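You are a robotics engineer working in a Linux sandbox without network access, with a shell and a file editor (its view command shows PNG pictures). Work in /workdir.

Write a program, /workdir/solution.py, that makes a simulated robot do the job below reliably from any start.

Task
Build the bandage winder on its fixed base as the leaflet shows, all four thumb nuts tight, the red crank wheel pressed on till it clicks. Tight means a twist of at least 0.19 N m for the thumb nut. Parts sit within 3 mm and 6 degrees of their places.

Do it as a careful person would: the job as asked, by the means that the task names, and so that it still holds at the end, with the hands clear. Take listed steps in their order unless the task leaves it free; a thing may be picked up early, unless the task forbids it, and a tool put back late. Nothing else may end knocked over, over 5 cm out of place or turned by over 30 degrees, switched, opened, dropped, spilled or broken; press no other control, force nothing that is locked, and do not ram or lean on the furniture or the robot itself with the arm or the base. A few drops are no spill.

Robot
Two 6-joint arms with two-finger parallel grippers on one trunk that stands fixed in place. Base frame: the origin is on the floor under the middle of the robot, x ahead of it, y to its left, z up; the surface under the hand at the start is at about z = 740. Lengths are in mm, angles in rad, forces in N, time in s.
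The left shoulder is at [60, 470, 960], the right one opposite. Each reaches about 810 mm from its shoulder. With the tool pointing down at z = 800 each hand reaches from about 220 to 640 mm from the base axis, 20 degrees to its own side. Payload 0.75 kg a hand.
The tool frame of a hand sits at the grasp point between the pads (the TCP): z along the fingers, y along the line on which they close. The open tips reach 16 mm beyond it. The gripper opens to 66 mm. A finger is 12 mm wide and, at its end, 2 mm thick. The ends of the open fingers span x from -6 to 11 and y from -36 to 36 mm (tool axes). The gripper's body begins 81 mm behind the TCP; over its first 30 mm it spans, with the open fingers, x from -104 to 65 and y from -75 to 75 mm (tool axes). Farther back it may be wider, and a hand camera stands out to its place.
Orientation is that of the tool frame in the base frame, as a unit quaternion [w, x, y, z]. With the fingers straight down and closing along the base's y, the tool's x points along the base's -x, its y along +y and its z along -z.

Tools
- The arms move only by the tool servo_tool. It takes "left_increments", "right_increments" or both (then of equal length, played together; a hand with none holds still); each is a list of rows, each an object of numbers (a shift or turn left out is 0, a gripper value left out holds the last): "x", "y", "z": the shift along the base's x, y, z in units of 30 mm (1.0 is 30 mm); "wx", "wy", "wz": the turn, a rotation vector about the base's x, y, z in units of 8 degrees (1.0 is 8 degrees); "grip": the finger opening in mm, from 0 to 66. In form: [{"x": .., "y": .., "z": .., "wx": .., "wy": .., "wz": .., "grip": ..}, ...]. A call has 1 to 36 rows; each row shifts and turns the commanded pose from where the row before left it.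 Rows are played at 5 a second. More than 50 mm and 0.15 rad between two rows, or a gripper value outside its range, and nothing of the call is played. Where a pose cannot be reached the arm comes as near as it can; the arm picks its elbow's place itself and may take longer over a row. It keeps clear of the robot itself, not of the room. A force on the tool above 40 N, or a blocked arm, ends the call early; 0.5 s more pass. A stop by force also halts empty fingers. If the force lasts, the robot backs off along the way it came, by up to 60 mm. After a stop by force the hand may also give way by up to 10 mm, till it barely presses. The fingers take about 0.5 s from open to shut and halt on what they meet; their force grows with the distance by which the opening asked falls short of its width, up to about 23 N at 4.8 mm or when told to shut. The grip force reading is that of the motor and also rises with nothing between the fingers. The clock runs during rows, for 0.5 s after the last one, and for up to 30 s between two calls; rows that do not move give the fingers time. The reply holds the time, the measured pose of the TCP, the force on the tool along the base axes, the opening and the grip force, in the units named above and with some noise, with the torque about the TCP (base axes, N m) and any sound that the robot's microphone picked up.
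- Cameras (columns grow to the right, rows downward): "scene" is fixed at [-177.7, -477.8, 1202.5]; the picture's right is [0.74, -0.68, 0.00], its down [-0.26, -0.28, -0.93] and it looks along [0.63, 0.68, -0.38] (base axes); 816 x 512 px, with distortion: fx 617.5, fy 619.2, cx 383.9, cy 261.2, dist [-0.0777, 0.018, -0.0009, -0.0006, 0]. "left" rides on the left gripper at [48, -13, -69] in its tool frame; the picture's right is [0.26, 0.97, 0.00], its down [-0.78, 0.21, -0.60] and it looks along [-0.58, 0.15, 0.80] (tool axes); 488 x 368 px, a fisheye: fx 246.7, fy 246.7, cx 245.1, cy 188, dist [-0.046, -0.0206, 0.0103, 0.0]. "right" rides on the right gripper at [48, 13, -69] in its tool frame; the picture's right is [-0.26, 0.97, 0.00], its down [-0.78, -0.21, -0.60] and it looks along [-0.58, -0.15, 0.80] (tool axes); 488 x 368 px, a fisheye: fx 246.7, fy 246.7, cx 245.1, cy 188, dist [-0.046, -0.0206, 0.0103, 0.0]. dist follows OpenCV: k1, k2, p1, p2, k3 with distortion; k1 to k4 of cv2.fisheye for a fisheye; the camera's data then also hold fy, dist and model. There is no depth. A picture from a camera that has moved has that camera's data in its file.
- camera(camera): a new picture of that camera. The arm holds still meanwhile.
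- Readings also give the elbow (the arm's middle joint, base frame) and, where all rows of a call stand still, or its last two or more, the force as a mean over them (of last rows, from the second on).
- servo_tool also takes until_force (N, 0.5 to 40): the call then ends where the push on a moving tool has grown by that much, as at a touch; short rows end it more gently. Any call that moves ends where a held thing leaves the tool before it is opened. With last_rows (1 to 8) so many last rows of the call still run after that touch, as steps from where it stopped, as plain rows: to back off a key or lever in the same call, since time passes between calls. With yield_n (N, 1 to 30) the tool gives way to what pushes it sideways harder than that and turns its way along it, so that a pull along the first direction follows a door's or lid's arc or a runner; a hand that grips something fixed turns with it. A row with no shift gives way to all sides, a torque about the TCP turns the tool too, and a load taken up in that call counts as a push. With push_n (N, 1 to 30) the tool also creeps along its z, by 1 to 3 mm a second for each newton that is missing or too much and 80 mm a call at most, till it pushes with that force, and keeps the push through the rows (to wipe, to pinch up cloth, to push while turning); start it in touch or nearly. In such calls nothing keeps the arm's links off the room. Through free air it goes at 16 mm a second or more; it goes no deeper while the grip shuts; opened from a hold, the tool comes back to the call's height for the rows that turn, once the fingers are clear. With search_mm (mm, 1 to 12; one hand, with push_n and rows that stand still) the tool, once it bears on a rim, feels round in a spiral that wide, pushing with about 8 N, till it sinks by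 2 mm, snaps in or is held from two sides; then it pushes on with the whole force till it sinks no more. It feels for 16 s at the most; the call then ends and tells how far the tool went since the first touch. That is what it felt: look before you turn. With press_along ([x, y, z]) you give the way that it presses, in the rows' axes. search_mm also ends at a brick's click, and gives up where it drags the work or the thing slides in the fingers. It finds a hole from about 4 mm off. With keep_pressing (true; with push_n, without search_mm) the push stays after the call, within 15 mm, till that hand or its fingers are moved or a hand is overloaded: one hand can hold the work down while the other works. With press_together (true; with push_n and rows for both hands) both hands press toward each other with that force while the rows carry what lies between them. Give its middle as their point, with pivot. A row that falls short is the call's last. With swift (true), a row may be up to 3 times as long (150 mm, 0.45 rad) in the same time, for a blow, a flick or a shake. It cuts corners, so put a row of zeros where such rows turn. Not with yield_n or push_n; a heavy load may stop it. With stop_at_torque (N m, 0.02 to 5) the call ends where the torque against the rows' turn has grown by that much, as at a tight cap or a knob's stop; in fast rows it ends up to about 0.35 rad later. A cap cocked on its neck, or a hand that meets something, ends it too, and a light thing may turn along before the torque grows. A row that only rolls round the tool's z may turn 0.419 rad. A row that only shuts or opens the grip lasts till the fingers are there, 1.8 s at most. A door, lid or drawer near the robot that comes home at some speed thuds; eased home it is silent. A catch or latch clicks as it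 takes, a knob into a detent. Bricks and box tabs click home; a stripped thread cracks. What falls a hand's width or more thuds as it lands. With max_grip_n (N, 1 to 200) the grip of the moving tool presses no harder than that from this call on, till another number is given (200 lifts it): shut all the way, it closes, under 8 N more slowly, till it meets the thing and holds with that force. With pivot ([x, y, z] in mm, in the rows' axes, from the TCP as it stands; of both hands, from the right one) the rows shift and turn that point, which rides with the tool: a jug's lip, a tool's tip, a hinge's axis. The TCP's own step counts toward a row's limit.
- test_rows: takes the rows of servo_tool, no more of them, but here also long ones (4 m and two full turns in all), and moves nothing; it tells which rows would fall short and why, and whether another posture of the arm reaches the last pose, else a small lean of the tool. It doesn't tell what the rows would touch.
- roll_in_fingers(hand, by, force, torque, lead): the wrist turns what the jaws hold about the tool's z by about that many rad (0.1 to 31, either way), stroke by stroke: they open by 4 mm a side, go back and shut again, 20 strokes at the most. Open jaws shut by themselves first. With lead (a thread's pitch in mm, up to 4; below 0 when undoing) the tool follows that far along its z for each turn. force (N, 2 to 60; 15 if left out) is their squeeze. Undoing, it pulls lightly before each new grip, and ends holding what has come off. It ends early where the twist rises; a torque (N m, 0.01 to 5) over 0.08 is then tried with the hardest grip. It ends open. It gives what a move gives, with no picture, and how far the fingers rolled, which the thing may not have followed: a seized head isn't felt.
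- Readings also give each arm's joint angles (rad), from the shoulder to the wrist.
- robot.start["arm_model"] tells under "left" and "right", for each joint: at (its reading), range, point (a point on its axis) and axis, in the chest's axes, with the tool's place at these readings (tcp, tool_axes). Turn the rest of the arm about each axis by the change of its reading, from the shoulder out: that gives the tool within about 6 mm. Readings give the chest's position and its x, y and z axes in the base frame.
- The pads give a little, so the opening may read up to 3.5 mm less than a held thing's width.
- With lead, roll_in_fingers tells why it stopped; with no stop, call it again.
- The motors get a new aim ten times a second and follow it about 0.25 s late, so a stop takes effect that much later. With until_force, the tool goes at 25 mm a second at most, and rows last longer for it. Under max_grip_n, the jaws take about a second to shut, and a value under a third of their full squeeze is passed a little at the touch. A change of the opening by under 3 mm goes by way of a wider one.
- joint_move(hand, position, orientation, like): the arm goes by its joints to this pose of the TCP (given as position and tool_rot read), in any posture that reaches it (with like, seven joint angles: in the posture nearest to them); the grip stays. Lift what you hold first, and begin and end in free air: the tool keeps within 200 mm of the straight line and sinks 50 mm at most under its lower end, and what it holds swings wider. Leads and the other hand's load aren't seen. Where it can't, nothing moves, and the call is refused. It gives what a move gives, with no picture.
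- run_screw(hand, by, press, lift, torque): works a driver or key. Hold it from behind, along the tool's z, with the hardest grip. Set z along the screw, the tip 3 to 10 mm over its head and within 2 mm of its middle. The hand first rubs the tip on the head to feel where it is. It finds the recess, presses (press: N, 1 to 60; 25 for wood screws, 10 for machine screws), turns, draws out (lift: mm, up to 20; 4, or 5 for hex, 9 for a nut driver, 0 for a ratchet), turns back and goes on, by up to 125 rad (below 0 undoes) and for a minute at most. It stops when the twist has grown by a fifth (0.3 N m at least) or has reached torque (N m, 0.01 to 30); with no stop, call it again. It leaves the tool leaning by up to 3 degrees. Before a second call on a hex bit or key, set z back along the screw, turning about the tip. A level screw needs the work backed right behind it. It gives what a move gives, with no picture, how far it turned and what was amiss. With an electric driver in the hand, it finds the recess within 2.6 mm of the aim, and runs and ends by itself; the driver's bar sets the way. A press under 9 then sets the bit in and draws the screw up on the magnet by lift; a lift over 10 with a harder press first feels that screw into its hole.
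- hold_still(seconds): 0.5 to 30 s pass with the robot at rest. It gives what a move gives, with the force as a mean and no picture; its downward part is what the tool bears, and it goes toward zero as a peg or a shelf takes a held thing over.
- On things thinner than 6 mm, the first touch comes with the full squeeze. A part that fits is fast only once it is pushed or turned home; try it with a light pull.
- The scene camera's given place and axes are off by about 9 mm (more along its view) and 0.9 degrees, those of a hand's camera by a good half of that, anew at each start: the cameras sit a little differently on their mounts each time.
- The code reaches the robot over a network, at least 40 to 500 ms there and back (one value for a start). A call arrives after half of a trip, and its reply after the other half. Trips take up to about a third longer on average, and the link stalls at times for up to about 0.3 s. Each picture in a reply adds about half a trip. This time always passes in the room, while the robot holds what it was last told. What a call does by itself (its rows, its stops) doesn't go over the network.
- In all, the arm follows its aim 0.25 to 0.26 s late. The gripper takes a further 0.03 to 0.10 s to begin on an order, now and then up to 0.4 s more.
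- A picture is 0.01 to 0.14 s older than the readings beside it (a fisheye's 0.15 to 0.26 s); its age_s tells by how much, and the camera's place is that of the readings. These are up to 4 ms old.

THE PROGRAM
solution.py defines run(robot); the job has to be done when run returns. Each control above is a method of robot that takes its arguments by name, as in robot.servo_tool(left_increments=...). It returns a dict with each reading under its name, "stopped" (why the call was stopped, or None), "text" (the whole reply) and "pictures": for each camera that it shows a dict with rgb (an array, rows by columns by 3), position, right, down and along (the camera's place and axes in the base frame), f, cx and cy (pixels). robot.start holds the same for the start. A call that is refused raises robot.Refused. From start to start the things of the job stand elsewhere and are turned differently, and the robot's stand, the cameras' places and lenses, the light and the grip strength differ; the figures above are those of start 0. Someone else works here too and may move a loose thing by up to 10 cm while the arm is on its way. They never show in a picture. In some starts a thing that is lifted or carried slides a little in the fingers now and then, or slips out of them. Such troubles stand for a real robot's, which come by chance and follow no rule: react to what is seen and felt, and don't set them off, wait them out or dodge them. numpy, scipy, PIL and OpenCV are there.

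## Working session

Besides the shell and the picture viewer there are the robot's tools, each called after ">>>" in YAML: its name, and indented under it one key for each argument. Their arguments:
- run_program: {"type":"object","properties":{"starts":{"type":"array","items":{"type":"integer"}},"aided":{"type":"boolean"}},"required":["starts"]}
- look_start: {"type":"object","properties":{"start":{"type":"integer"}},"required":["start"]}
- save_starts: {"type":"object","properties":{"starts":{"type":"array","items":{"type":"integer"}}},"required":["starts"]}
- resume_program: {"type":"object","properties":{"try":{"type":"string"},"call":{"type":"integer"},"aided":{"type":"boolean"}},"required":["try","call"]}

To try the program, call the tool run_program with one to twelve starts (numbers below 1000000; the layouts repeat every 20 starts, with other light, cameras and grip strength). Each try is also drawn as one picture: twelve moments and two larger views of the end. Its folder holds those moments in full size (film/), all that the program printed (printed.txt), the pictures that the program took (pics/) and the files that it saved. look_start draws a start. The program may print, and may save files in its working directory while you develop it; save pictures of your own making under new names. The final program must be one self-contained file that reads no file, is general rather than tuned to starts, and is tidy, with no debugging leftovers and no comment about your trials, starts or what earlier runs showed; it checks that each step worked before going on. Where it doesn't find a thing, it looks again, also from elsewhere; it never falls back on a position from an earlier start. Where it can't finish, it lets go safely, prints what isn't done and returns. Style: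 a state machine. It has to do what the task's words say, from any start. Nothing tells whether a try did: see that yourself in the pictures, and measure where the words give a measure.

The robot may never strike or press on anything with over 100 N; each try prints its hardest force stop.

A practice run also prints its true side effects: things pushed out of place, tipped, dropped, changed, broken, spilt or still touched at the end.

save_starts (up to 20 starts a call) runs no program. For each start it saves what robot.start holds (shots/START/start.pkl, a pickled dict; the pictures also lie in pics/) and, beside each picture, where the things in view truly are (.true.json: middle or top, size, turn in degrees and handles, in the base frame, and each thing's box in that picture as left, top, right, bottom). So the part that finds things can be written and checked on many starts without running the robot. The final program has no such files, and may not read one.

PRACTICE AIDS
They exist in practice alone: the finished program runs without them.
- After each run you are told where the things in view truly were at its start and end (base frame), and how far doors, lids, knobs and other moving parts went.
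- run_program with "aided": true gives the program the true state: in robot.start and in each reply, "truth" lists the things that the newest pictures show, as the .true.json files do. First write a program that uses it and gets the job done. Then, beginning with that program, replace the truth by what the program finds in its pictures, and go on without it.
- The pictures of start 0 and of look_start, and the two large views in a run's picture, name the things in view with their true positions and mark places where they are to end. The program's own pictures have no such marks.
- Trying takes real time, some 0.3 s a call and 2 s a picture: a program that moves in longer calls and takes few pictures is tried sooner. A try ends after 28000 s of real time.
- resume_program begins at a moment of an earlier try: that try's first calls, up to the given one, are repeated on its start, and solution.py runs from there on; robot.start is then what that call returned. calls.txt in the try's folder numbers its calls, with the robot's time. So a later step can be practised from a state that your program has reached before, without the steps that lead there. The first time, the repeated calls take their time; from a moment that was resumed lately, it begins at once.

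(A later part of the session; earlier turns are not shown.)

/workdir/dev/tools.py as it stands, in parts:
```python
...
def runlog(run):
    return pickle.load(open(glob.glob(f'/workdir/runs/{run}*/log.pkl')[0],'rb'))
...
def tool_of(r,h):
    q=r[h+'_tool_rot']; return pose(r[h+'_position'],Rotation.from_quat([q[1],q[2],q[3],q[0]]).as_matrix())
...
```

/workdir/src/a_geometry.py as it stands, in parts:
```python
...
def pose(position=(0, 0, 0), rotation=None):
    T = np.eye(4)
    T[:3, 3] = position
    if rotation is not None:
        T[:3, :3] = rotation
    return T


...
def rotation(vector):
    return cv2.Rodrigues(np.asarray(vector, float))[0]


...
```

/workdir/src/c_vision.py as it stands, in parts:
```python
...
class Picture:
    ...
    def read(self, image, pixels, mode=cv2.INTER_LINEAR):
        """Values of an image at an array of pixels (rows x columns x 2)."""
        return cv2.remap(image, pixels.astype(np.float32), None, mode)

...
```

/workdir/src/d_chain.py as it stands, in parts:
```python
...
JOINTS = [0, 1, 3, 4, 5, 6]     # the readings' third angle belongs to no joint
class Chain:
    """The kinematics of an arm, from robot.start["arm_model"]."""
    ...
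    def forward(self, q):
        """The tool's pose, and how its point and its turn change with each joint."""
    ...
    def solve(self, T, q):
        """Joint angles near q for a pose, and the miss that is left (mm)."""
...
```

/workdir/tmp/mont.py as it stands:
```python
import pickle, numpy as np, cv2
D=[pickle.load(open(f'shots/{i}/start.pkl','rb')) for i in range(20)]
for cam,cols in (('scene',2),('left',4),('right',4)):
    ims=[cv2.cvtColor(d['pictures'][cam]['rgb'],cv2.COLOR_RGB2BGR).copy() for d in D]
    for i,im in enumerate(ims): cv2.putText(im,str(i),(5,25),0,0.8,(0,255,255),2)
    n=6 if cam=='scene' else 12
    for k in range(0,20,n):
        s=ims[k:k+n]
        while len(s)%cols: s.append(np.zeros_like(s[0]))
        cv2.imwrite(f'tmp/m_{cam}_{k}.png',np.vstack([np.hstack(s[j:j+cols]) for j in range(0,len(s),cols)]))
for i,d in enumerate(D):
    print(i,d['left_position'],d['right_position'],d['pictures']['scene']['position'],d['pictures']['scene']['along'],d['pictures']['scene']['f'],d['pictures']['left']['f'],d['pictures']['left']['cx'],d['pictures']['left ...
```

```bash
cd /workdir && cat src/c_vision.py src/d_chain.py
```

```text
# ---------------------------------------------------------------------------------------------
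# Pictures and the fitting of models to them
# ---------------------------------------------------------------------------------------------
def ramp(x, low, high):
    """0 at low, 1 at high."""
    return np.clip((x - low) / (high - low), 0, 1)


class Picture:
    """A fisheye picture, white-balanced on the table.  T is the pose of its camera."""

    def __init__(self, data):
        self.focal = np.array([data["f"], data["fy"]])
        self.centre = np.array([data["cx"], data["cy"]])
        self.dist = np.asarray(data["dist"], float)
        axes = np.array([data["right"], data["down"], data["along"]]).T
        self.T = pose(data["position"], Rotation.from_matrix(axes).as_matrix())
        rgb = cv2.GaussianBlur(data["rgb"].astype(np.float32), (0, 0), 0.6)
        grey = rgb.mean(axis=2)
        pale = np.ptp(rgb, axis=2) < 0.28 * rgb.max(axis=2)
        low, high = np.percentile(grey[pale & (grey > 0.4 * np.percentile(grey, 97))], [25, 75])
        self.rgb = rgb / np.median(rgb[pale & (grey >= low) & (grey <= high)], axis=0)
        rows, columns = np.indices(grey.shape)
        self.valid = np.hypot(columns - self.centre[0], rows - self.centre[1]) < 0.965 * self.focal[0]
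        self.valid[:2] = self.valid[-2:] = self.valid[:, :2] = self.valid[:, -2:] = False
        self.likeness = self.classify()

    def classify(self):
        """For each material, how much each pixel looks like it (0 to 1)."""
        rgb = cv2.GaussianBlur(self.rgb, (0, 0), 0.6) + 0.03
        red, blue = np.log(rgb[..., 0] / rgb[..., 1]), np.log(rgb[..., 2] / rgb[..., 1])
        light = rgb[..., 1]
        warm = red - blue
        grey = ramp(np.hypot(red, blue), 0.28, 0.14)
        timber = ramp(warm, 0.25, 0.5) * ramp(red + 0.38 * blue, -0.03, 0.05) * ramp(red + blue, 0.45, 0.25)
        maps = dict(
            brown=timber * ramp(light, 1.0, 0.8),
            label=ramp(blue, -0.08, -0.16) * ramp(red, 0.2, 0.12) * ramp(light, 0.6, 0.8),
            steel=ramp(warm, 0.55, 0.3) * ramp(red, -0.45, -0.25) * ramp(light, 0.15, 0.25),
            blue=ramp(red, -0.25, -0.5) * ramp(blue, 0.12, 0.25),
            wood=timber * ramp(light, 0.35, 0.55),
            brass=ramp(blue, -0.3, -0.55) * ramp(red + 0.38 * blue, 0.06, -0.03),
            cream=ramp(light, 0.95, 1.2) * ramp(blue, -0.02, -0.07) * ramp(warm, 0.35, 0.25),
            red=ramp(red, 0.5, 0.85) * ramp(blue, -0.45, -0.25),
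            black=grey * ramp(light, 0.6, 0.42),
            finger=grey * ramp(light, 0.55, 0.36))
        anything = np.ones_like(light)
        return np.stack([maps.get(name, anything) for name in MATERIALS]).astype(np.float32)

    def like(self, material):
        return self.likeness[MATERIAL[material]]

    def distort(self, angle):
        return angle * (1 + np.polyval(np.r_[self.dist[::-1], 0], angle ** 2))

    def project(self, points):
        """Pixels of points given in the camera's axes."""
        radius = np.hypot(points[:, 0], points[:, 1]) + 1e-9
        angle = np.minimum(np.arctan2(radius, points[:, 2]), 1.4)
        return self.centre + self.focal * points[:, :2] * (self.distort(angle) / radius)[:, None]

    def pixels(self, points):
        return self.project(apply(inv(self.T), np.atleast_2d(points)))

    def rays(self, pixels):
        """Unit directions, in the base frame, of pixels."""
        xy = (np.atleast_2d(pixels) - self.centre) / self.focal
        radius = np.hypot(xy[:, 0], xy[:, 1]) + 1e-9
        angle = radius.copy()
        for _ in range(5):
            angle *= radius / self.distort(angle)
        return np.c_[xy * (np.sin(angle) / radius)[:, None], np.cos(angle)] @ self.T[:3, :3].T

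    def on_level(self, pixels, z):
        rays = self.rays(pixels)
        return self.T[:3, 3] + rays * ((z - self.T[2, 3]) / np.minimum(rays[:, 2], -0.02))[:, None]

    def read(self, image, pixels, mode=cv2.INTER_LINEAR):
        """Values of an image at an array of pixels (rows x columns x 2)."""
        return cv2.remap(image, pixels.astype(np.float32), None, mode)

    def inside(self, pixels):
        column = np.clip(np.rint(pixels[..., 0]).astype(int), 0, self.valid.shape[1] - 1)
        row = np.clip(np.rint(pixels[..., 1]).astype(int), 0, self.valid.shape[0] - 1)
        return self.valid[row, column]

    def render(self, bodies, pixels):
        """Distance, body number, material and normal of what the models show at pixels."""
        rays = self.rays(pixels)
        depth, owner = np.full(len(rays), np.inf), np.full(len(rays), -1)
        material, normal = np.zeros(len(rays), int), np.zeros((len(rays), 3))
        for number, body in enumerate(bodies):
            R = body.T[:3, :3]
            d, m, n = body.model.cast(apply(inv(body.T), self.T[:3, 3]), rays @ R)
            front = d < depth
            depth[front], owner[front], material[front], normal[front] = d[front], number, m[front], n[front] @ R.T
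        return depth, owner, material, normal


class Outline:
    """Points along the visible edges of a body in a picture, and where the picture has them."""

    def __init__(self, picture, body, others, spacing=4.0):
        self.picture, self.body = picture, body
        model, to_camera = body.model, inv(picture.T) @ body.T
        facing = model.faces @ np.r_[inv(to_camera)[:3, 3], 1] > 0
        shown = np.flatnonzero((facing[:, 0] != facing[:, 1]) | (facing[:, 0] & model.sharp))
        corners = picture.project(apply(to_camera, model.points))
        lengths = np.linalg.norm(np.diff(corners[model.edges[shown]], axis=1)[:, 0], axis=1)
        counts = np.where(lengths > 1, np.maximum(np.rint(lengths / spacing), 1), 0).astype(int)
        edge = np.repeat(shown, counts)
        along = (np.arange(len(edge)) - np.repeat(np.cumsum(counts) - counts, counts) + 0.5) / np.repeat(counts, counts)
        a, b = model.points[model.edges[edge, 0]], model.points[model.edges[edge, 1]]
        points = a + (b - a) * along[:, None]
        seen = apply(to_camera, points)
        pixels = picture.project(seen)
        tangent = picture.project(apply(to_camera, points + (b - a) * 1e-3)) - pixels
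        normals = tangent[:, ::-1] * [1, -1] / (np.linalg.norm(tangent, axis=1)[:, None] + 1e-12)
        distance = np.linalg.norm(seen, axis=1)

        sides = np.vstack([pixels - 0.7 * normals, pixels + 0.7 * normals]).reshape(-1, 2)
        rendered = picture.render([body] + [other for other in others if other is not body], sides)
        depth, owner, material, normal = (np.stack(np.split(values, 2)) for values in rendered)
        own = (owner == 0) & (np.abs(depth - distance) < 4 + 0.03 * distance) & (material == model.edge_material[edge])
        hidden = np.any((owner != 0) & (depth < distance - 3), axis=0)
        differs = (material[0] != material[1]) | (np.sum(normal[0] * normal[1], axis=1) < 0.6)
        differs &= np.any(material != MATERIAL["finger"], axis=0)
        keep = own.any(axis=0) & ~hidden & differs & picture.inside(pixels) & (seen[:, 2] > 5)
        self.points, self.pixels, self.normals = points[keep], pixels[keep], normals[keep]
        self.edge, self.along, self.sides = edge[keep], along[keep], material[:, keep]
        self.target, self.weight = self.pixels, np.zeros(keep.sum())

    def search(self, reach):
        """Looks up to reach pixels across each edge for the step between its two materials."""
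        picture, count = self.picture, len(self.points)
        if not count:
            return self
        offsets = np.arange(-2 * int(reach) - 5, 2 * int(reach) + 6) / 2
        line = self.pixels[:, None] + offsets[None, :, None] * self.normals[:, None]
        tangent = (self.normals[:, ::-1] * [1, -1])[:, None]
        colours = sum(picture.read(picture.rgb, line + k * tangent) for k in (-1, 0, 1)) / 3
        slope = np.zeros(line.shape[:2])
        slope[:, 1:-1] = np.linalg.norm(colours[:, 2:] - colours[:, :-2], axis=2)
        likeness = {m: picture.read(picture.likeness[m], line) for m in np.unique(self.sides)}
        looks = np.array([[likeness[m][i] for i, m in enumerate(side)] for side in self.sides])
        vague = np.isin(self.sides, [MATERIAL["other"], MATERIAL["hole"]])[:, :, None]
        looks = np.where(vague, 1 - 0.85 * looks[::-1], looks)
        agreement = looks[0][:, :-10] * looks[1][:, 10:]
        middle = slope[:, 5:-5]
        peak = (middle >= slope[:, 4:-6]) & (middle >= slope[:, 6:-4])
        valid = picture.inside(line)
        score = peak * agreement * np.minimum(middle, 0.25) * valid[:, :-10] * valid[:, 10:]
        best = np.argmax(score * np.exp(-0.7 * (offsets[5:-5] / reach) ** 2), axis=1)
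        rows = np.arange(count)
        before, at, after = (slope[rows, best + 5 + k] for k in (-1, 0, 1))
        fine = 0.25 * (after - before) / np.maximum(2 * at - before - after, 1e-6)
        self.target = self.pixels + (offsets[best + 5] + np.clip(fine, -0.25, 0.25))[:, None] * self.normals
        crease = self.sides[0] == self.sides[1]
        self.weight = ramp(score[rows, best], 0.008, 0.05) * np.where(crease, 0.6 * (reach < 5), 1.0)
        return self

    def misses(self):
        """Pixels by which the edge points miss what was found, for the poses as they are now."""
        pixels = self.picture.project(apply(inv(self.picture.T) @ self.body.T, self.points))
        return np.sum((pixels - self.target) * self.normals, axis=1)


class Fit:
    """Moves poses till the outlines of bodies lie on the edges in pictures.

    place(x) sets the poses of cameras and bodies from the unknowns x, whose spread about zero is
    sigma.  Each sight is (picture, body to fit, bodies that may hide it).
    """

    EDGE_SIGMA = 1.5

    def __init__(self, place, sigma, sights, reaches=(12, 6, 3, 2)):
        self.x, self.sigma = np.zeros(len(sigma)), np.asarray(sigma, float)
        self.place = place
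        for reach in reaches:
            place(self.x)
            self.outlines = [Outline(*sight).search(reach) for sight in sights]
            weight = np.concatenate([outline.weight for outline in self.outlines])
            for scale in (reach / 2, reach / 3, max(reach / 5, 0.5)):
                self.step(weight, scale)
        place(self.x)
        self.hits = [int(np.sum((o.weight > 0.3) & (np.abs(o.misses()) < 1.2))) for o in self.outlines]
        self.shares = [hits / max(len(o.points), 1) for hits, o in zip(self.hits, self.outlines)]

    def misses(self, x):
        self.place(x)
        return np.concatenate([outline.misses() for outline in self.outlines])

    def step(self, weight, scale):
        misses = self.misses(self.x)
        slopes = np.array([self.misses(self.x + step) - misses for step in np.diag(self.sigma * 1e-3)]).T * 1e3
        weight = weight / (1 + (misses / scale) ** 2) ** 2 / max(self.EDGE_SIGMA, scale) ** 2
        information = slopes.T @ (slopes * weight[:, None]) + np.eye(len(self.x))
        self.x = self.x - self.sigma * np.linalg.solve(information, slopes.T @ (weight * misses) + self.x / self.sigma)
        self.covariance = np.linalg.inv(information) * np.outer(self.sigma, self.sigma)


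# ---------------------------------------------------------------------------------------------
# The arms
# ---------------------------------------------------------------------------------------------
JOINTS = [0, 1, 3, 4, 5, 6]     # the readings' third angle belongs to no joint


class Chain:
    """The kinematics of an arm, from robot.start["arm_model"]."""

    def __init__(self, start, side):
        model = start["arm_model"][side]
        chest = np.array(start["chest position"], float)
        self.zero = np.array(model["at"])[JOINTS]
        self.limits = np.array(model["range"])[JOINTS]
        self.points = np.array(model["point"])[JOINTS] + chest
        self.axes = np.array(model["axis"])[JOINTS]
        self.axes /= np.linalg.norm(self.axes, axis=1)[:, None]
        self.tool = pose(model["tcp"] + chest, Rotation.from_matrix(np.array(model["tool_axes"]).T).as_matrix())

    def forward(self, q):
        """The tool's pose, and how its point and its turn change with each joint."""
        T, points, axes = np.eye(4), [], []
        for point, axis, angle in zip(self.points, self.axes, q - self.zero):
            points.append(apply(T, point))
            axes.append(T[:3, :3] @ axis)
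            R = rotation(axis * angle)
            T = T @ pose(point - R @ point, R)
        T = T @ self.tool
        return T, np.vstack([np.cross(axes, T[:3, 3] - points).T, np.transpose(axes)])

    def solve(self, T, q):
        """Joint angles near q for a pose, and the miss that is left (mm)."""
        scale = np.array([1, 1, 1, 200, 200, 200])
        for _ in range(40):
            now, slopes = self.forward(q)
            miss, slopes = gap(now, T) * scale, slopes * scale[:, None]
            if norm(miss) < 0.005:
                break
            step = np.linalg.solve(slopes.T @ slopes + (0.5 + norm(miss)) * np.eye(6), slopes.T @ miss)
            q = np.clip(q + step / max(1, norm(step) / 0.5), *self.limits.T)
        return q, norm(miss)
```

```bash
cd /workdir && cat dev/tools.py dev/lib1.py
```

```text
import glob,json,pickle,sys,os,time
for f in sorted(glob.glob('/workdir/src/*.py')): exec(compile(open(f).read(),f,'exec'))
exec(open('/workdir/dev/shapes.py').read())
np.set_printoptions(precision=2,suppress=True,linewidth=170)
def runlog(run):
    return pickle.load(open(glob.glob(f'/workdir/runs/{run}*/log.pkl')[0],'rb'))
def shots(run):
    s,log=runlog(run); last=dict(s); out=[]
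    for n,k,o in log:
        last.update(o)
        if n=='camera': out.append((k['camera'],o['pictures'][k['camera']],dict(last)))
    return out
def show(p,outlines=(),sc=2,crop=None,pts=(),gamma=.7):
    im=(np.clip(p.rgb/1.7,0,1)**gamma*255).astype(np.uint8)[:,:,::-1]
    x0,y0,x1,y1=crop or (0,0,im.shape[1],im.shape[0])
    im=cv2.warpAffine(np.ascontiguousarray(im),np.array([[sc,0,-x0*sc],[0,sc,-y0*sc]],float),(int((x1-x0)*sc),int((y1-y0)*sc)),flags=cv2.INTER_CUBIC)
    for o in outlines:
        px=p.project(apply(inv(p.T)@o.body.T,o.points)); m=o.misses()
        for q,w,e in zip(px,o.weight,m):
            c=(0,255,0) if w>.3 and abs(e)<1.2 else (0,0,255) if w>.3 else (255,0,255)
            cv2.circle(im,tuple(int(v) for v in np.rint((q-(x0,y0))*sc*16)),14,c,-1,cv2.LINE_AA,4)
    for q in pts: cv2.drawMarker(im,tuple(int(v) for v in np.rint((np.array(q)-(x0,y0))*sc)),(0,255,255),cv2.MARKER_CROSS,8)
    return im
def sheet(ims,cols,fn='/workdir/tmp/a.png',labels=None):
    h=max(i.shape[0] for i in ims); w=max(i.shape[1] for i in ims)
    ims=[cv2.copyMakeBorder(i,0,h-i.shape[0],0,w-i.shape[1],0) for i in ims]
    for k,i in enumerate(ims): cv2.putText(i,str(labels[k] if labels else k),(3,16),0,0.5,(0,255,255),1)
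    while len(ims)%cols: ims.append(np.zeros_like(ims[0]))
    cv2.imwrite(fn,np.vstack([np.hstack(ims[j:j+cols]) for j in range(0,len(ims),cols)]))
def fit_camera(p,bodies,others=(),reaches=(24,16,10,6,3,2),sig=(10,5)):
    T0=p.T.copy()
    def place(x): p.T=T0@twist(x)
    return Fit(place,sigmas(*sig),[(p,b,list(bodies)+list(others)) for b in bodies],reaches)
def tool_of(r,h):
    q=r[h+'_tool_rot']; return pose(r[h+'_position'],Rotation.from_quat([q[1],q[2],q[3],q[0]]).as_matrix())
def shape_fit(make,p0,sp,views,reaches=(6,4,3,2,2),verbose=True):
    """make(params)->dict name->Model. views: list of dict(pic, place(x)->None using own unknowns, sigma, bodies=[(name,Body,fit?)])"""
    names=list(p0); P=np.array([p0[n] for n in names],float); P0=P.copy(); sp=np.array([sp.get(n,3.) for n in names])
    for v in views: v['x']=v.get('x0',np.zeros(len(v['sigma'])))
    for reach in reaches:
        M=make(dict(zip(names,P))); dV={k:[] for k in M}
        for i in range(len(P)):
            Q=P.copy(); Q[i]+=0.01; M2=make(dict(zip(names,Q)))
            for k in M: dV[k].append((M2[k].points-M[k].points)/0.01)
        for v in views:
            for n,b,_ in v['bodies']:
                if n in M: b.model=M[n]
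            v['place'](v['x']); allb=[b for _,b,_ in v['bodies']]
            v['ol']=[(n,Outline(pic,b,v.get('others',lambda pic:allb)(pic)).search(reach)) for pic in v['pics'] for n,b,fl in v['bodies'] if fl is True or fl is pic]
        dP=np.zeros(len(P))
        for scale in (reach/2,max(reach/4,.5)):
            Hs=np.diag(1/sp**2); gs=(P+dP-P0)/sp**2; blocks=[]
            for v in views:
                def res(x,dP):
                    v['place'](x); out=[]
                    for n,o in v['ol']:
                        V=o.body.model.points+(np.tensordot(dP,np.array(dV[n]),1) if n in dV else 0); e=o.body.model.edges[o.edge]
                        o.points=V[e[:,0]]*(1-o.along[:,None])+V[e[:,1]]*o.along[:,None]; out.append(o.misses())
                    return np.concatenate(out)
                sg=v['sigma']
                r=res(v['x'],dP); w=np.concatenate([o.weight for _,o in v['ol']])/(1+(r/scale)**2)**2/1.5**2
                Jx=np.array([(res(v['x']+d,dP)-r)/d.sum() for d in np.diag(sg*1e-3)]).T
                Jp=np.array([(res(v['x'],dP+d)-r)/1e-2 for d in np.eye(len(P))*1e-2]).T
                res(v['x'],dP)
                A=Jx.T@(Jx*w[:,None])+np.diag(1/sg**2); Bm=Jx.T@(Jp*w[:,None]); a=Jx.T@(w*r)+v['x']/sg**2
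                Ai=np.linalg.inv(A); Hs+=Jp.T@(Jp*w[:,None])-Bm.T@Ai@Bm; gs+=Jp.T@(w*r)-Bm.T@Ai@a; blocks.append((Ai,Bm,a))
            d=-np.linalg.solve(Hs,gs); dP+=d
            for v,(Ai,Bm,a) in zip(views,blocks): v['x']=v['x']-Ai@(a+Bm@d)
        P=P+dP
    for v in views: v['place'](v['x'])
    sd=np.sqrt(np.diag(np.linalg.inv(Hs)))
    if verbose: print(', '.join(f'{n}={x:.2f}±{s:.2f}' for n,x,s in zip(names,P,sd)))
    return dict(zip(names,P))
def calib(d,r,h):
    pic=Picture(d); pic.valid[250:]=False; T0=inv(tool_of(r,h))@pic.T; bs=fingers(np.eye(4),r[h+'_gripper_width'])
    def place(x): pic.T=moved(T0,x)
    f=Fit(place,sigmas(5,.4),[(pic,b,bs) for b in bs],(24,16,10,6,3,2)); return pic.T
def ortho(p,T,xr,yr,sc=5,grid=10):
    X,Y=np.meshgrid(np.arange(xr[0]*sc,xr[1]*sc)/sc,np.arange(yr[1]*sc,yr[0]*sc,-1)/sc)
    px=p.pixels(apply(T,np.c_[X.ravel(),Y.ravel(),np.zeros(X.size)])).reshape(*X.shape,2)
    im=(np.clip(p.read(p.rgb,px,cv2.INTER_CUBIC)/1.6,0,1)**.7*255).astype(np.uint8)[:,:,::-1].copy()
    for x in range(int(np.ceil(xr[0]/grid))*grid,int(xr[1]),grid):
        c=int((x-xr[0])*sc); im[::5,c]=(0,255,255); cv2.putText(im,str(x),(c-8,im.shape[0]-3),0,.35,(0,255,255))
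    for y in range(int(np.ceil(yr[0]/grid))*grid,int(yr[1]),grid):
        c=min(int((yr[1]-y)*sc),im.shape[0]-1); im[c,::5]=(0,255,255); cv2.putText(im,str(y),(0,c+3),0,.35,(0,255,255))
    return im

def truth_bodies(i):
    T={}
    for c in('scene','left','right'):
        for t in json.load(open(f'/workdir/shots/{i%20}/pics/000_{c}.true.json'))['things']: T[(t['name'],tuple(t['centre']))]=t
    return [b for b in map(truth_body,T.values()) if b]
KIND={'winder cheek':'cheek','brass bearing':'bearing','clamp bar':'bar','guide roller':'roller','winder spindle':'spindle','thumb nut':'nut','crank wheel':'wheel'}
def truth_body(t):
    k=KIND.get(t['name'])
    if not k: return None
    x,y,z=t['centre']
    T=flat(x,y,z,t['yaw'])@shift(y=10*(k=='spindle')) if k in('roller','spindle') else flat(x,y,z-t['size'][2]/2,t['yaw']+(0 if k=='wheel' else 90))
    b=Body(MODELS[k],T); b.kind=k; return b
BASES={i:(490,120) for i in range(20)}; BASES.update({0:(440,170),3:(440,70),4:(490,70),10:(440,70),16:(440,70),18:(440,70),19:(440,70)})

import time, pickle
def tool_of(r,h):
    q=r[h+'_tool_rot']; return pose(r[h+'_position'],Rotation.from_quat([q[1],q[2],q[3],q[0]]).as_matrix())
DOWN=turn('y',180)
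class B:
    def __init__(s,robot):
        s.r=robot; s.last=robot.start; s.log=[]; s.ch={h:Chain(robot.start,h) for h in('left','right')}
        s.C={h:tool_of(s.last,h) for h in s.ch}
    def q(s,h): return np.array(s.last[h+'_joint angles'])[JOINTS]
    def call(s,name,tag=None,**k):
        o=getattr(s.r,name)(**k); o['tag']=tag; o['C']=dict(s.C)
        s.last={**s.last,**o}; s.log.append((name,k,o)); return o
    def path(s,h,Ts,tag=None,**k):
        rows=[]
        for T in Ts:
            g=gap(s.C[h],T)/np.r_[[30]*3,[8*DEG]*3]; rows.append(dict(zip(('x','y','z','wx','wy','wz'),map(float,g)))); s.C[h]=T
        return s.call('servo_tool',tag,**{h+'_increments':rows},**k,**({'swift':True} if max(np.linalg.norm([r['x'],r['y'],r['z']]) for r in rows)>1.65 else {}))
    def go(s,h,T,tag=None,step=35,rest=1):
        g=gap(s.C[h],T); n=int(np.ceil(max(norm(g[:3])/step,norm(g[3:])/.13,1)))
        return s.path(h,[moved(s.C[h],g*(i+1)/n) for i in range(n)]+[T]*rest,tag)
    def save(s): pickle.dump((s.r.start,s.log),open('log.pkl','wb'))
```

View /workdir/start0/pics/000_scene.png

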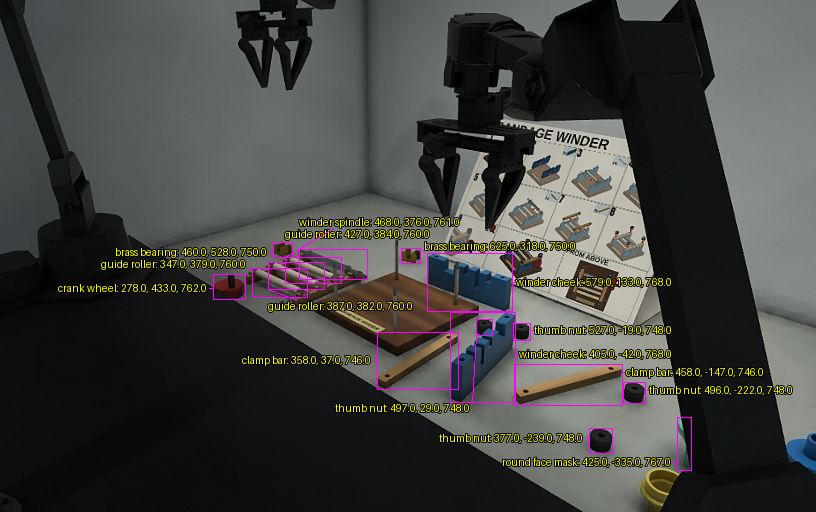

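View /workdir/start0/pics/000_left.png

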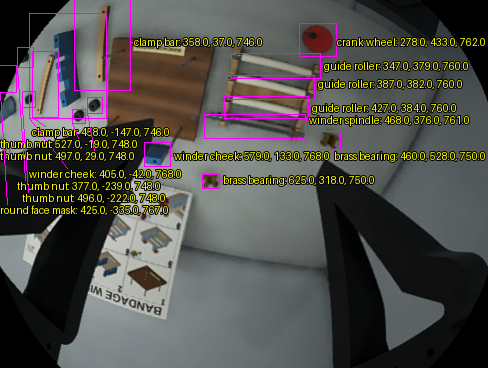

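```bash
cd /workdir && cat dev/e3.py tmp/t9.py tmp/t8.py; cat dev/mont.py dev/crop.py; ls runs/004_start0/pics | head -80; cat shots/0/pics/000_left.true.json | head -c 1500
```

```text
def run(robot):
    b=B(robot); h='left'; ch=b.ch[h]; rng=np.random.default_rng(0)
    b.go('right',shift(300,-300,950)@DOWN)
    T=shift(480,150,880)@DOWN
    b.go(h,T); q0,_=ch.solve(T,b.q(h)); F=lambda d: ch.forward(q0+np.asarray(d)/1000*np.array([1,1,-1,1,1,1]))[0]
    d=0
    for s in [2]*22+[-2]*44+[2]*22:
        d+=s; b.path(h,[F(d)],'ramp')
    for i in range(50):
        b.path(h,[F(rng.uniform(-22,22,6))],'rand')
    amp=np.array([8,22,14,8,8,8.])
    for mode in('d1','d2','d3'):
      for i in range(10):
        c=rng.uniform(-20,20,6)
        if mode=='d1': seq=[a*(-1)**k for k,a in enumerate(np.linspace(1.6,.2,10))]+[0]
        if mode=='d2': seq=[a*(-1)**k for k,a in enumerate(np.linspace(1.3,.3,7)) for _ in(0,1)]+[0]
        if mode=='d3': seq=[-1.5,-1.5]+list(np.linspace(-1.5,0,8))
        b.path(h,[F(c+amp*a) for a in seq],mode)
    # kinematic error: many postures looking at the base
    for i in range(45):
        while True:
            p=np.array([rng.uniform(330,600),rng.uniform(0,330),rng.uniform(880,980)])
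            yaw=np.degrees(np.arctan2(120-p[1],520-p[0]))+rng.uniform(-30,30) if np.hypot(120-p[1],490-p[0])>70 else rng.uniform(-120,60)
            T=pose(p)@turn('z',-35+rng.uniform(-60,60))@turn('y',-rng.uniform(0,35))
            T=T@turn('z',yaw-heading(T))@DOWN
            q,e=ch.solve(T,q0)
            if e<.1 and q[2]>.45 and -130<yaw<70 and q[4]>.5: break
        b.go(h,T,'kin',rest=2); b.call('camera',camera=h)
    b.save()
exec(open('/workdir/dev/tools.py').read())
out=pickle.load(open('tmp/kin006.pkl','rb'))
for st,R in out.items():
    s,_=runlog(f'006_start{st}'); ch=Chain(s,'left'); R=[r for r in R if r['share']>.6]; print(st,len(R))
    def grav(q):
        T,J=ch.forward(q); Tw=T@shift(z=-100); 
        el=ch.points[2]; a=q[1]; 
        return J[2]/500
    def model(x,r,terms):
        q=r['q']; T0,J=ch.forward(q); d=np.zeros(6); i=0; tool=np.eye(4); base=np.eye(4)
        for t in terms:
            v=x[i:i+6]; i+=6
            if t=='off': d=d+v*.03
            if t=='grav': d=d+v*.03*J[2]/500
            if t=='back': d=d+v*.01*np.sign(r['dq'])
            if t=='lin': d=d+v*.02*(q-np.array([.7,.5,1.4,0,1.2,0]))
            if t=='sin': d=d+v*.02*np.sin(q)
            if t=='cos': d=d+v*.02*np.cos(q)
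            if t=='tool': tool=twist(v*sigmas(5,3))
            if t=='base': base=shift(60,470,900)@twist(v*sigmas(4,.5))@shift(-60,-470,-900)
        return base@ch.forward(q+d)[0]@inv(T0)@r['Tr']@tool
    for terms in(['tool'],['off'],['off','tool'],['off','tool','base'],['off','tool','grav'],['off','tool','back'],['off','tool','lin'],['off','tool','sin','cos'],['off','tool','base','grav','back','sin','cos']):
        L=[np.linalg.cholesky(np.linalg.inv(r['cov']+np.diag(sigmas(.3,.1)**2))).T for r in R]
        f=lambda x:np.r_[np.concatenate([l@gap(model(x,r,terms),r['T']) for r,l in zip(R,L)]),x]
        x=least_squares(f,np.zeros(6*len(terms)),loss='soft_l1').x
        g=np.array([gap(model(x,r,terms),r['T']) for r in R]); g[:,3:]/=DEG
        print(terms,(1.48*np.median(abs(g),0)).round(2),round(np.sum(f(x)**2)/len(R),1))
        if len(terms)==7 or terms==['off','tool']: print(x.reshape(-1,6))
exec(open('/workdir/dev/tools.py').read())
out={}
for run,st in(('006_start7',7),('006_start17',17)):
    s,log=runlog(run); h='left'; ch=Chain(s,h); X=[];Y=[]
    for n,k,o in log:
        if o['tag'] in('ramp','rand','d1','d2','d3'):
            q=np.array(o[h+'_joint angles'])[JOINTS]; qc,e=ch.solve(o['C'][h],q); J=ch.forward(q)[1]
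            X.append(np.r_[qc-q,1]); Y.append(-J.T@np.r_[np.array(o[h+'_wrist_force'])/1000,o[h+'_ft_torque']])
    X,Y=np.array(X),np.array(Y); K=np.linalg.lstsq(X,Y,rcond=None)[0]; print(K.T.round(1)); print((X@K-Y).std(0))
    mount=calib(s['pictures'][h],s,h); W=[Body(PLATE,flat(*BASES[st],758))]+[b for b in truth_bodies(st) if b.kind in('cheek','bar')]
    E=np.eye(4); R=[]; qp=None
    for hh,d,r in shots(run):
        p=Picture(d); Tr=tool_of(r,h); w=r[h+'_gripper_width']; F=fingers(Tr,w); T0=Tr@E
        if not R: T0=moved(Tr,np.r_[0,0,0,np.array([1.7,3.5,1.4] if st==7 else [-3.1,-1.2,10.7])*DEG])
        def place(x):
            T=moved(T0,x); p.T=T@mount
            for b,sg in zip(F,BOTH): b.T=T@shift(y=sg*w/2)
        f=Fit(place,sigmas(6,3),[(p,b,W+F) for b in W],(24,16,10,6,3,2))
        T=p.T@inv(mount); 
        if f.shares[0]>.55: E=inv(Tr)@T
        q=np.array(r[h+'_joint angles'])[JOINTS]
        R.append(dict(q=q,Tr=Tr,T=T,share=f.shares[0],cov=f.covariance,dq=q-qp if qp is not None else q*0)); qp=q
    out[st]=R
    for r in R[:8]: g=gap(r['Tr'],r['T']); print(r['q'],g[:3].round(1),(g[3:]/DEG).round(2),round(r['share'],2),np.sqrt(np.diag(r['cov']))[:3].round(2))
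pickle.dump(out,open('tmp/kin006.pkl','wb'))
import sys,glob,cv2,numpy as np
# usage: mont.py run cam from to cols scale
run,cam,a,b,cols,sc=sys.argv[1],sys.argv[2],int(sys.argv[3]),int(sys.argv[4]),int(sys.argv[5]),float(sys.argv[6])
fs=[f for f in sorted(glob.glob(f'runs/{run}*/pics/*_{cam}.png')) if a<=int(f.split('/')[-1].split('_')[0])<=b]
ims=[]
for f in fs:
    im=cv2.imread(f); im=(255*(im/255.)**0.75).astype(np.uint8); im=cv2.resize(im,None,fx=sc,fy=sc,interpolation=cv2.INTER_CUBIC if sc>1 else cv2.INTER_AREA)
    cv2.putText(im,f.split('/')[-1][:-4],(3,16),0,0.5,(0,255,255),1); ims.append(im)
while len(ims)%cols: ims.append(np.zeros_like(ims[0]))
cv2.imwrite('tmp/a.png',np.vstack([np.hstack(ims[j:j+cols]) for j in range(0,len(ims),cols)]))
import sys,glob,cv2,numpy as np
# usage: crop.py run cols size  name:cx:cy:half ...
run,cols,S=sys.argv[1],int(sys.argv[2]),int(sys.argv[3]); ims=[]
for a in sys.argv[4:]:
    n,cx,cy,h=a.split(':'); cx,cy,h=int(cx),int(cy),int(h)
    f=[f for f in glob.glob(f'runs/{run}*/pics/{n}*.png')][0]
    im=cv2.imread(f); im=(255*(im/255.)**0.7).astype(np.uint8)
    s=S/(2*h); im=cv2.warpAffine(im,np.array([[s,0,-(cx-h)*s],[0,s,-(cy-h)*s]]),(S,S),flags=cv2.INTER_CUBIC)
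    cv2.putText(im,a,(3,16),0,0.5,(0,255,255),1); ims.append(im)
while len(ims)%cols: ims.append(np.zeros_like(ims[0]))
cv2.imwrite('tmp/a.png',np.vstack([np.hstack(ims[j:j+cols]) for j in range(0,len(ims),cols)]))
000_left.json
000_left.png
000_right.json
000_right.png
000_scene.json
000_scene.png
055_left.json
055_left.png
057_left.json
057_left.png
060_left.json
060_left.png
062_left.json
062_left.png
064_left.json
064_left.png
067_left.json
067_left.png
069_left.json
069_left.png
071_left.json
071_left.png
074_left.json
074_left.png
077_left.json
077_left.png
079_left.json
079_left.png
082_left.json
082_left.png
084_left.json
084_left.png
086_left.json
086_left.png
089_left.json
089_left.png
091_left.json
091_left.png
095_left.json
095_left.png
097_left.json
097_left.png
100_left.json
100_left.png
102_left.json
102_left.png
105_left.json
105_left.png
109_left.json
109_left.png
112_left.json
112_left.png
114_left.json
114_left.png
118_left.json
118_left.png
120_left.json
120_left.png
122_left.json
122_left.png
124_left.json
124_left.png
126_left.json
126_left.png
129_left.json
129_left.png
131_left.json
131_left.png
133_left.json
133_left.png
135_left.json
135_left.png
139_right.json
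139_right.png
143_right.json
143_right.png
148_right.json
148_right.png
153_right.json
153_right.png
{"time_s": 0.0, "things": [{"name": "winder cheek", "centre": [579.0, 133.0, 768.0], "size": [16.0, 166.0, 56.0], "yaw": 4.0, "tilt": 0, "foot_top_z": [740.0, 796.0], "box": [144, 142, 170, 166]}, {"name": "brass bearing", "centre": [460.0, 528.0, 750.0], "size": [23.0, 32.0, 20.0], "yaw": 5.0, "tilt": 0, "foot_top_z": [740.0, 759.0], "box": [319, 131, 340, 149]}, {"name": "clamp bar", "centre": [458.0, -147.0, 746.0], "size": [16.0, 166.0, 12.0], "yaw": -112.0, "tilt": 0, "foot_top_z": [740.0, 752.0], "box": [32, 51, 58, 117]}, {"name": "winder cheek", "centre": [405.0, -42.0, 768.0], "size": [16.0, 166.0, 56.0], "yaw": -77.0, "tilt": 0, "foot_top_z": [740.0, 796.0], "box": [29, 13, 106, 118]}, {"name": "brass bearing", "centre": [625.0, 318.0, 750.0], "size": [23.0, 32.0, 20.0], "yaw": 18.0, "tilt": 0, "foot_top_z": [740.0, 759.0], "box": [202, 174, 219, 188]}, {"name": "clamp bar", "centre": [358.0, 37.0, 746.0], "size": [16.0, 166.0, 12.0], "yaw": 95.0, "tilt": 0, "foot_top_z": [740.0, 752.0], "box": [74, -3, 130, 90]}, {"name": "guide roller", "centre": [347.0, 379.0, 760.0], "size": [14.0, 14.0, 154.0], "yaw": 3.0, "tilt": 90, "foot_top_z": [752.0, 768.0], "box": [231, 53, 320, 78]}, {"name": "guide roller", "centre": [387.0, 382.0, 760.0], "size": [14.0, 14.0, 154.0], "yaw": 3.0, "tilt": 90, "foot_top_z": [752.0, 768.0], "box": [227, 75, 314, 99]}, {"name": "guide roller", "centre": [427.0, 384.0, 760.0], "size": [14.0, 14.0, 154.0], "yaw": 3.0, "tilt": 90, "foot_top_z
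```

```bash
cd /workdir && cat > tmp/u1.py <<'E'
exec(open('/workdir/dev/tools.py').read())
for run,st in(('006_start7',7),('006_start17',17)):
    s,log=runlog(run); h='left'; ch=Chain(s,h); X=[];Y=[];tags=[]
    print(ch.limits.T, ch.zero); print(ch.points, ch.axes)
    for n,k,o in log:
        if o['tag'] in('ramp','rand','d1','d2','d3','kin'):
            q=np.array(o[h+'_joint angles'])[JOINTS]; qc,e=ch.solve(o['C'][h],q); J=ch.forward(q)[1]
            X.append(np.r_[(qc-q)*1000,1]); Y.append(-J.T@np.r_[np.array(o[h+'_wrist_force'])/1000,o[h+'_ft_torque']]); tags.append(o['tag'])
    X,Y=np.array(X),np.array(Y); tags=np.array(tags)
    for m in (tags!='kin',tags=='kin'):
      for j in range(6):
        A=X[m][:,[j,6]]; k=np.linalg.lstsq(A,Y[m][:,j],rcond=None)[0]; r=A@k-Y[m][:,j]
        print(j,'K',round(k[0]*1000,1),'off mrad',round(-k[1]/k[0],1),'res mrad',round(r.std()/k[0],1),'spread',X[m][:,j].std().round(1), X[m][:,j].min().round(1),X[m][:,j].max().round(1))
print(log[5][2]['text'])
E
python tmp/u1.py
```

```text
[[-3.05 -1.82  0.03 -3.05 -1.83 -3.05]
 [ 3.05  1.22  3.11  3.05  2.2   3.05]] [0.86 0.05 1.3  0.   1.8  0.86]
[[  60.   469.8  912.1]
 [  60.   469.8  960.1]
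 [ 108.3  413.4 1256.8]
 [ 235.2  265.1 1300.5]
 [ 298.6  190.9 1322.3]
 [ 297.7  191.7 1217.6]] [[ 0.    0.   -1.  ]
 [ 0.76  0.65  0.  ]
 [ 0.76  0.65  0.  ]
 [-0.63  0.74 -0.22]
 [ 0.76  0.65 -0.  ]
 [ 0.01 -0.01  1.  ]]
0 K 27.4 off mrad 3.2 res mrad 10.4 spread 2.6 -4.4 8.0
1 K -7.3 off mrad -43.2 res mrad -103.3 spread 14.9 -25.6 24.5
2 K 194.1 off mrad -31.9 res mrad 6.8 spread 6.7 -51.1 -19.0
3 K 16.1 off mrad -5.1 res mrad 7.0 spread 3.6 -14.5 2.1
4 K -98.3 off mrad 17.5 res mrad -12.2 spread 4.4 8.0 28.8
5 K 3.4 off mrad 3.8 res mrad 7.1 spread 3.4 -4.1 11.9
0 K -1.4 off mrad 6.8 res mrad -337.9 spread 5.7 -9.7 13.8
1 K -16.0 off mrad -26.0 res mrad -33.5 spread 16.4 -25.8 34.9
2 K 69.9 off mrad -16.4 res mrad 24.4 spread 19.6 -83.0 12.5
3 K -0.4 off mrad -57.4 res mrad -441.5 spread 14.1 -48.0 18.6
4 K -28.0 off mrad -13.7 res mrad -48.3 spread 18.2 -42.8 43.0
5 K -0.2 off mrad 1.6 res mrad -132.9 spread 14.0 -22.0 51.8
[[-3.05 -1.82  0.03 -3.05 -1.83 -3.05]
 [ 3.05  1.22  3.11  3.05  2.2   3.05]] [0.7  0.09 1.54 0.   1.53 0.7 ]
[[  60.1  470.   911.9]
 [  60.1  470.   960. ]
 [ 125.7  415.  1253.6]
 [ 278.8  286.7 1243.2]
 [ 355.3  222.5 1238. ]
 [ 354.2  223.2 1133.2]] [[ 0.    0.   -1.  ]
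 [ 0.64  0.77  0.  ]
 [ 0.64  0.77  0.  ]
 [-0.77  0.64  0.05]
 [ 0.64  0.77 -0.  ]
 [ 0.01 -0.01  1.  ]]
0 K 34.8 off mrad 0.3 res mrad 7.8 spread 2.7 -5.6 6.2
1 K -7.7 off mrad -43.1 res mrad -89.0 spread 15.3 -31.7 17.9
2 K 136.9 off mrad -15.2 res mrad 10.7 spread 7.1 -30.1 3.2
3 K 18.2 off mrad -1.6 res mrad 6.2 spread 3.3 -8.5 6.5
4 K -49.2 off mrad 7.4 res mrad -25.0 spread 5.0 -8.1 22.0
5 K 3.3 off mrad -1.1 res mrad 7.8 spread 3.7 -9.8 9.2
0 K -18.2 off mrad 6.7 res mrad -22.6 spread 5.4 -12.3 15.4
1 K -13.5 off mrad -27.7 res mrad -37.0 spread 16.1 -31.3 22.6
2 K 52.5 off mrad -4.2 res mrad 37.6 spread 14.9 -59.3 18.9
3 K 0.6 off mrad -11.0 res mrad 285.8 spread 14.6 -42.1 19.9
4 K -6.9 off mrad -40.9 res mrad -207.4 spread 14.5 -41.3 32.6
5 K -0.0 off mrad 475.6 res mrad -2175.6 spread 12.6 -20.6 42.3
time: 9.5
left_position: [474.5, 148.1, 878.4]
left_tool_rot: [-0.005, -0.001, 1.0, -0.002]
left_wrist_force: [-5.6, 3.7, -0.1]
left_ft_torque: [-0.01, -0.06, 0.02]
left_gripper_width: 65.9
left_grip_force: 0.0
left_joint angles: [0.656, 0.686, 0.0, 1.143, 0.01, 1.319, 0.654]
left_elbow: [247.4, 325.6, 1155.2]
right_position: [299.3, -300.3, 952.4]
right_tool_rot: [-0.006, 0.0, 1.0, 0.0]
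right_wrist_force: [2.8, 2.3, -1.0]
right_ft_torque: [-0.1, 0.02, 0.0]
right_gripper_width: 66.0
right_grip_force: 0.2
right_joint angles: [0.613, -0.138, 0.0, 2.096, 0.007, 1.196, 0.607]
right_elbow: [74.2, -461.1, 1265.9]
left joints allow a turn about the tool's z of: [3.665, -2.269]
chest position: [0.1, 0.0, 960.0]
chest axes: [[1.0, 0.0, 0.0], [0.0, 1.0, 0.0], [0.0, 0.0, 1.0]]
```

```bash
cd /workdir && python - <<'E'
import cv2,numpy as np,glob
ims=[]
for i in (0,1,2,3,5,8):
    im=cv2.imread(f'shots/{i}/pics/000_scene.png'); im=(255*np.clip(im/90.,0,1)**0.7).astype(np.uint8); ims.append(im[:300,150:750])
cv2.imwrite('tmp/a.png',np.vstack([np.hstack(ims[j:j+2]) for j in (0,2,4)]))
E
```

```text
(no output)
```

View /workdir/tmp/a.png

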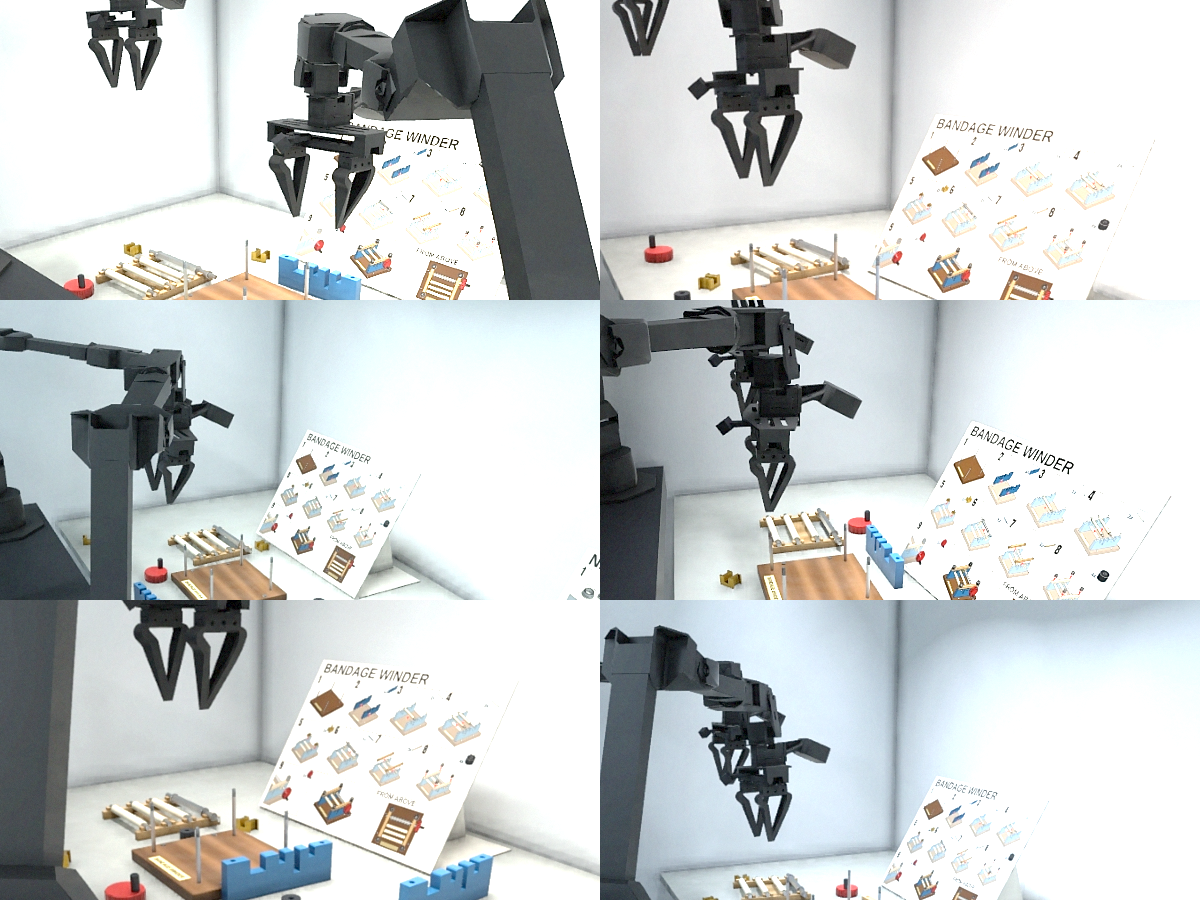

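```bash
cd /workdir && cat > tmp/u2.py <<'E'
exec(open('/workdir/dev/tools.py').read())
for run,st in(('006_start7',7),('006_start17',17)):
    s,log=runlog(run); h='left'; ch=Chain(s,h)
    print('start',tool_of(s,h).round(3)[:3],s['left_wrist_force'],s['left_ft_torque'])
    L=[o for n,k,o in log if o['tag'] in('ramp','rand','d1','d2','d3','kin')]
    Q=np.array([np.array(o[h+'_joint angles'])[JOINTS] for o in L]); tags=np.array([o['tag'] for o in L]); dq=np.vstack([Q[:1]*0,np.diff(Q,axis=0)])
    m=tags=='kin'
    def lag(x,idx):
        return np.array([ch.solve(pose(L[i]['C'][h][:3,3]+x[:3],L[i]['C'][h][:3,:3]@rotation(x[3:6]/100)),Q[i])[0]-Q[i] for i in idx])*1000
    idx=np.flatnonzero(m); 
    G=np.array([ch.forward(Q[i])[1][2] for i in idx])/500
    def f(x): return ((lag(x,idx)-x[6:12]*np.sign(dq[idx])-x[12:18]*G)/[3,8,5,3,3,3]).ravel()
    x=least_squares(f,np.zeros(18),diff_step=None,x_scale=1,jac=lambda x:np.array([(f(x+d)-f(x))/.2 for d in np.eye(18)*.2]).T,loss='soft_l1').x
    print(x.reshape(-1,6)); print(f(x).reshape(-1,6).std(0)*[3,8,5,3,3,3])
    X=lag(x,range(len(L))); W=np.array([np.r_[o[h+'_wrist_force'],o[h+'_ft_torque']] for o in L])
    mm=~m; A=np.c_[X[mm],np.ones(mm.sum())]; K=np.linalg.lstsq(A,W[mm],rcond=None)[0]; print('F vs lag\n',K.T.round(3),(A@K-W[mm]).std(0))
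    Y=np.array([-ch.forward(Q[i])[1].T@np.r_[W[i,:3]/1000,W[i,3:]] for i in range(len(L))])
    for j in range(6): print(j,np.corrcoef(X[m][:,j],Y[m][:,j])[0,1].round(2),np.polyfit(X[m][:,j],Y[m][:,j],1).round(4))
    if st==7: print(np.c_[X[m][:12],Y[m][:12]])
E
python tmp/u2.py
```

```text
start [[  -1.      0.     -0.01  297.  ]
 [   0.      1.      0.01  192.6 ]
 [   0.01    0.01   -1.   1122.6 ]] [0.6, -0.4, -0.3] [0.02, -0.02, 0.03]
[[     -4.38       3.85       5.8        1.39      -0.9        0.15]
 [      2.84      15.94       3.79       1.26       0.39       4.18]
 [-192720.6       27.86      -5.38      32.43      58.38   87244.18]]
[3.18 5.97 9.12 3.68 6.09 4.7 ]
F vs lag
 [[ -0.31  -0.21   0.4   -0.03   0.4    0.04 -12.43]
 [  0.31   0.15  -0.31   0.07  -0.31  -0.02   9.28]
 [ -0.09   0.07   0.09   0.01   0.05  -0.01   0.65]
 [ -0.01  -0.    -0.     0.01  -0.01   0.    -0.05]
 [ -0.01  -0.    -0.    -0.    -0.01  -0.    -0.07]
 [  0.    -0.     0.    -0.    -0.    -0.    -0.02]] [2.77 2.17 0.86 0.09 0.11 0.02]
0 0.47 [ 0.05 -0.  ]
1 -0.27 [-0.01 -0.78]
2 0.48 [ 0.1  -0.89]
3 0.18 [ 0.01 -0.02]
4 -0.13 [-0.03 -0.46]
5 -0.18 [-0. -0.]
[[  6.04 -45.21  16.86  -0.64  -9.97  -2.76  -0.03  -0.33   1.9    0.04   1.14  -0.05]
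 [ -1.56 -27.05  23.75   4.   -14.54   4.58  -0.2   -1.09  -2.98   0.11  -1.91   0.04]
 [ -4.46 -46.34  18.95   0.73 -11.07  -1.76  -0.5   -0.2    1.6   -0.09   0.87  -0.03]
 [ -4.84 -13.82   6.71  -0.98  -2.13   2.83   0.06  -0.41  -2.28  -0.1   -1.22   0.  ]
 [ 10.66  -9.26   2.88  -7.62   5.1   16.42   0.72  -0.07  -1.56  -0.31  -0.82  -0.03]
 [ -6.66 -13.08   2.86  16.72   4.02 -18.45  -0.92  -0.77  -2.26   0.16  -1.19   0.03]
 [  1.41 -45.56  20.03   2.22 -10.54  -3.57   1.03  -0.16   2.11   0.05   1.37  -0.05]
 [  5.51 -18.95   9.33  -1.49  -8.19   5.56   0.51  -1.31  -3.27   0.04  -2.17   0.02]
 [ -2.36 -11.54   1.35   1.17  -4.92  -2.2    0.    -1.24  -2.98  -0.07  -2.26  -0.01]
 [  0.92 -45.6   18.56  15.57 -13.3  -18.13   0.22   0.23   2.64  -0.12   1.43   0.01]
 [ -0.24 -40.73  12.28  -1.58  -2.48  -3.29  -0.34  -0.51   1.8   -0.26   1.41  -0.05]
 [  5.72 -14.34  -0.04   0.49   0.41   2.8    0.74  -0.71  -2.67   0.08  -1.84   0.01]]
start [[  -1.      0.     -0.01  353.2 ]
 [   0.      1.      0.01  224.  ]
 [   0.01    0.01   -1.   1038.  ]] [-0.7, 0.1, 0.6] [-0.04, -0.02, 0.0]
[[   -2.46     2.29     7.06     1.06    -1.29     0.19]
 [    3.24    16.41     3.36     1.28    -0.63     4.68]
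 [66877.15    27.57    -4.62    20.19    62.48 77836.57]]
[ 3.13  5.95 10.47  3.95  7.27  5.13]
F vs lag
 [[ -0.18  -0.27   0.3    0.1    0.49  -0.03 -11.13]
 [  0.23   0.2   -0.22  -0.02  -0.37   0.01   8.28]
 [ -0.06   0.06   0.09   0.02   0.07  -0.02   0.59]
 [ -0.    -0.    -0.     0.01  -0.     0.    -0.03]
 [ -0.01  -0.    -0.     0.    -0.    -0.    -0.07]
 [  0.    -0.     0.    -0.     0.    -0.    -0.03]] [2.33 1.82 0.76 0.06 0.08 0.02]
0 0.47 [0.04 0.04]
1 -0.44 [-0.02 -0.74]
2 0.3 [ 0.06 -0.49]
3 0.13 [0. 0.]
4 0.1 [ 0.02 -0.2 ]
5 0.13 [0.   0.01]
```

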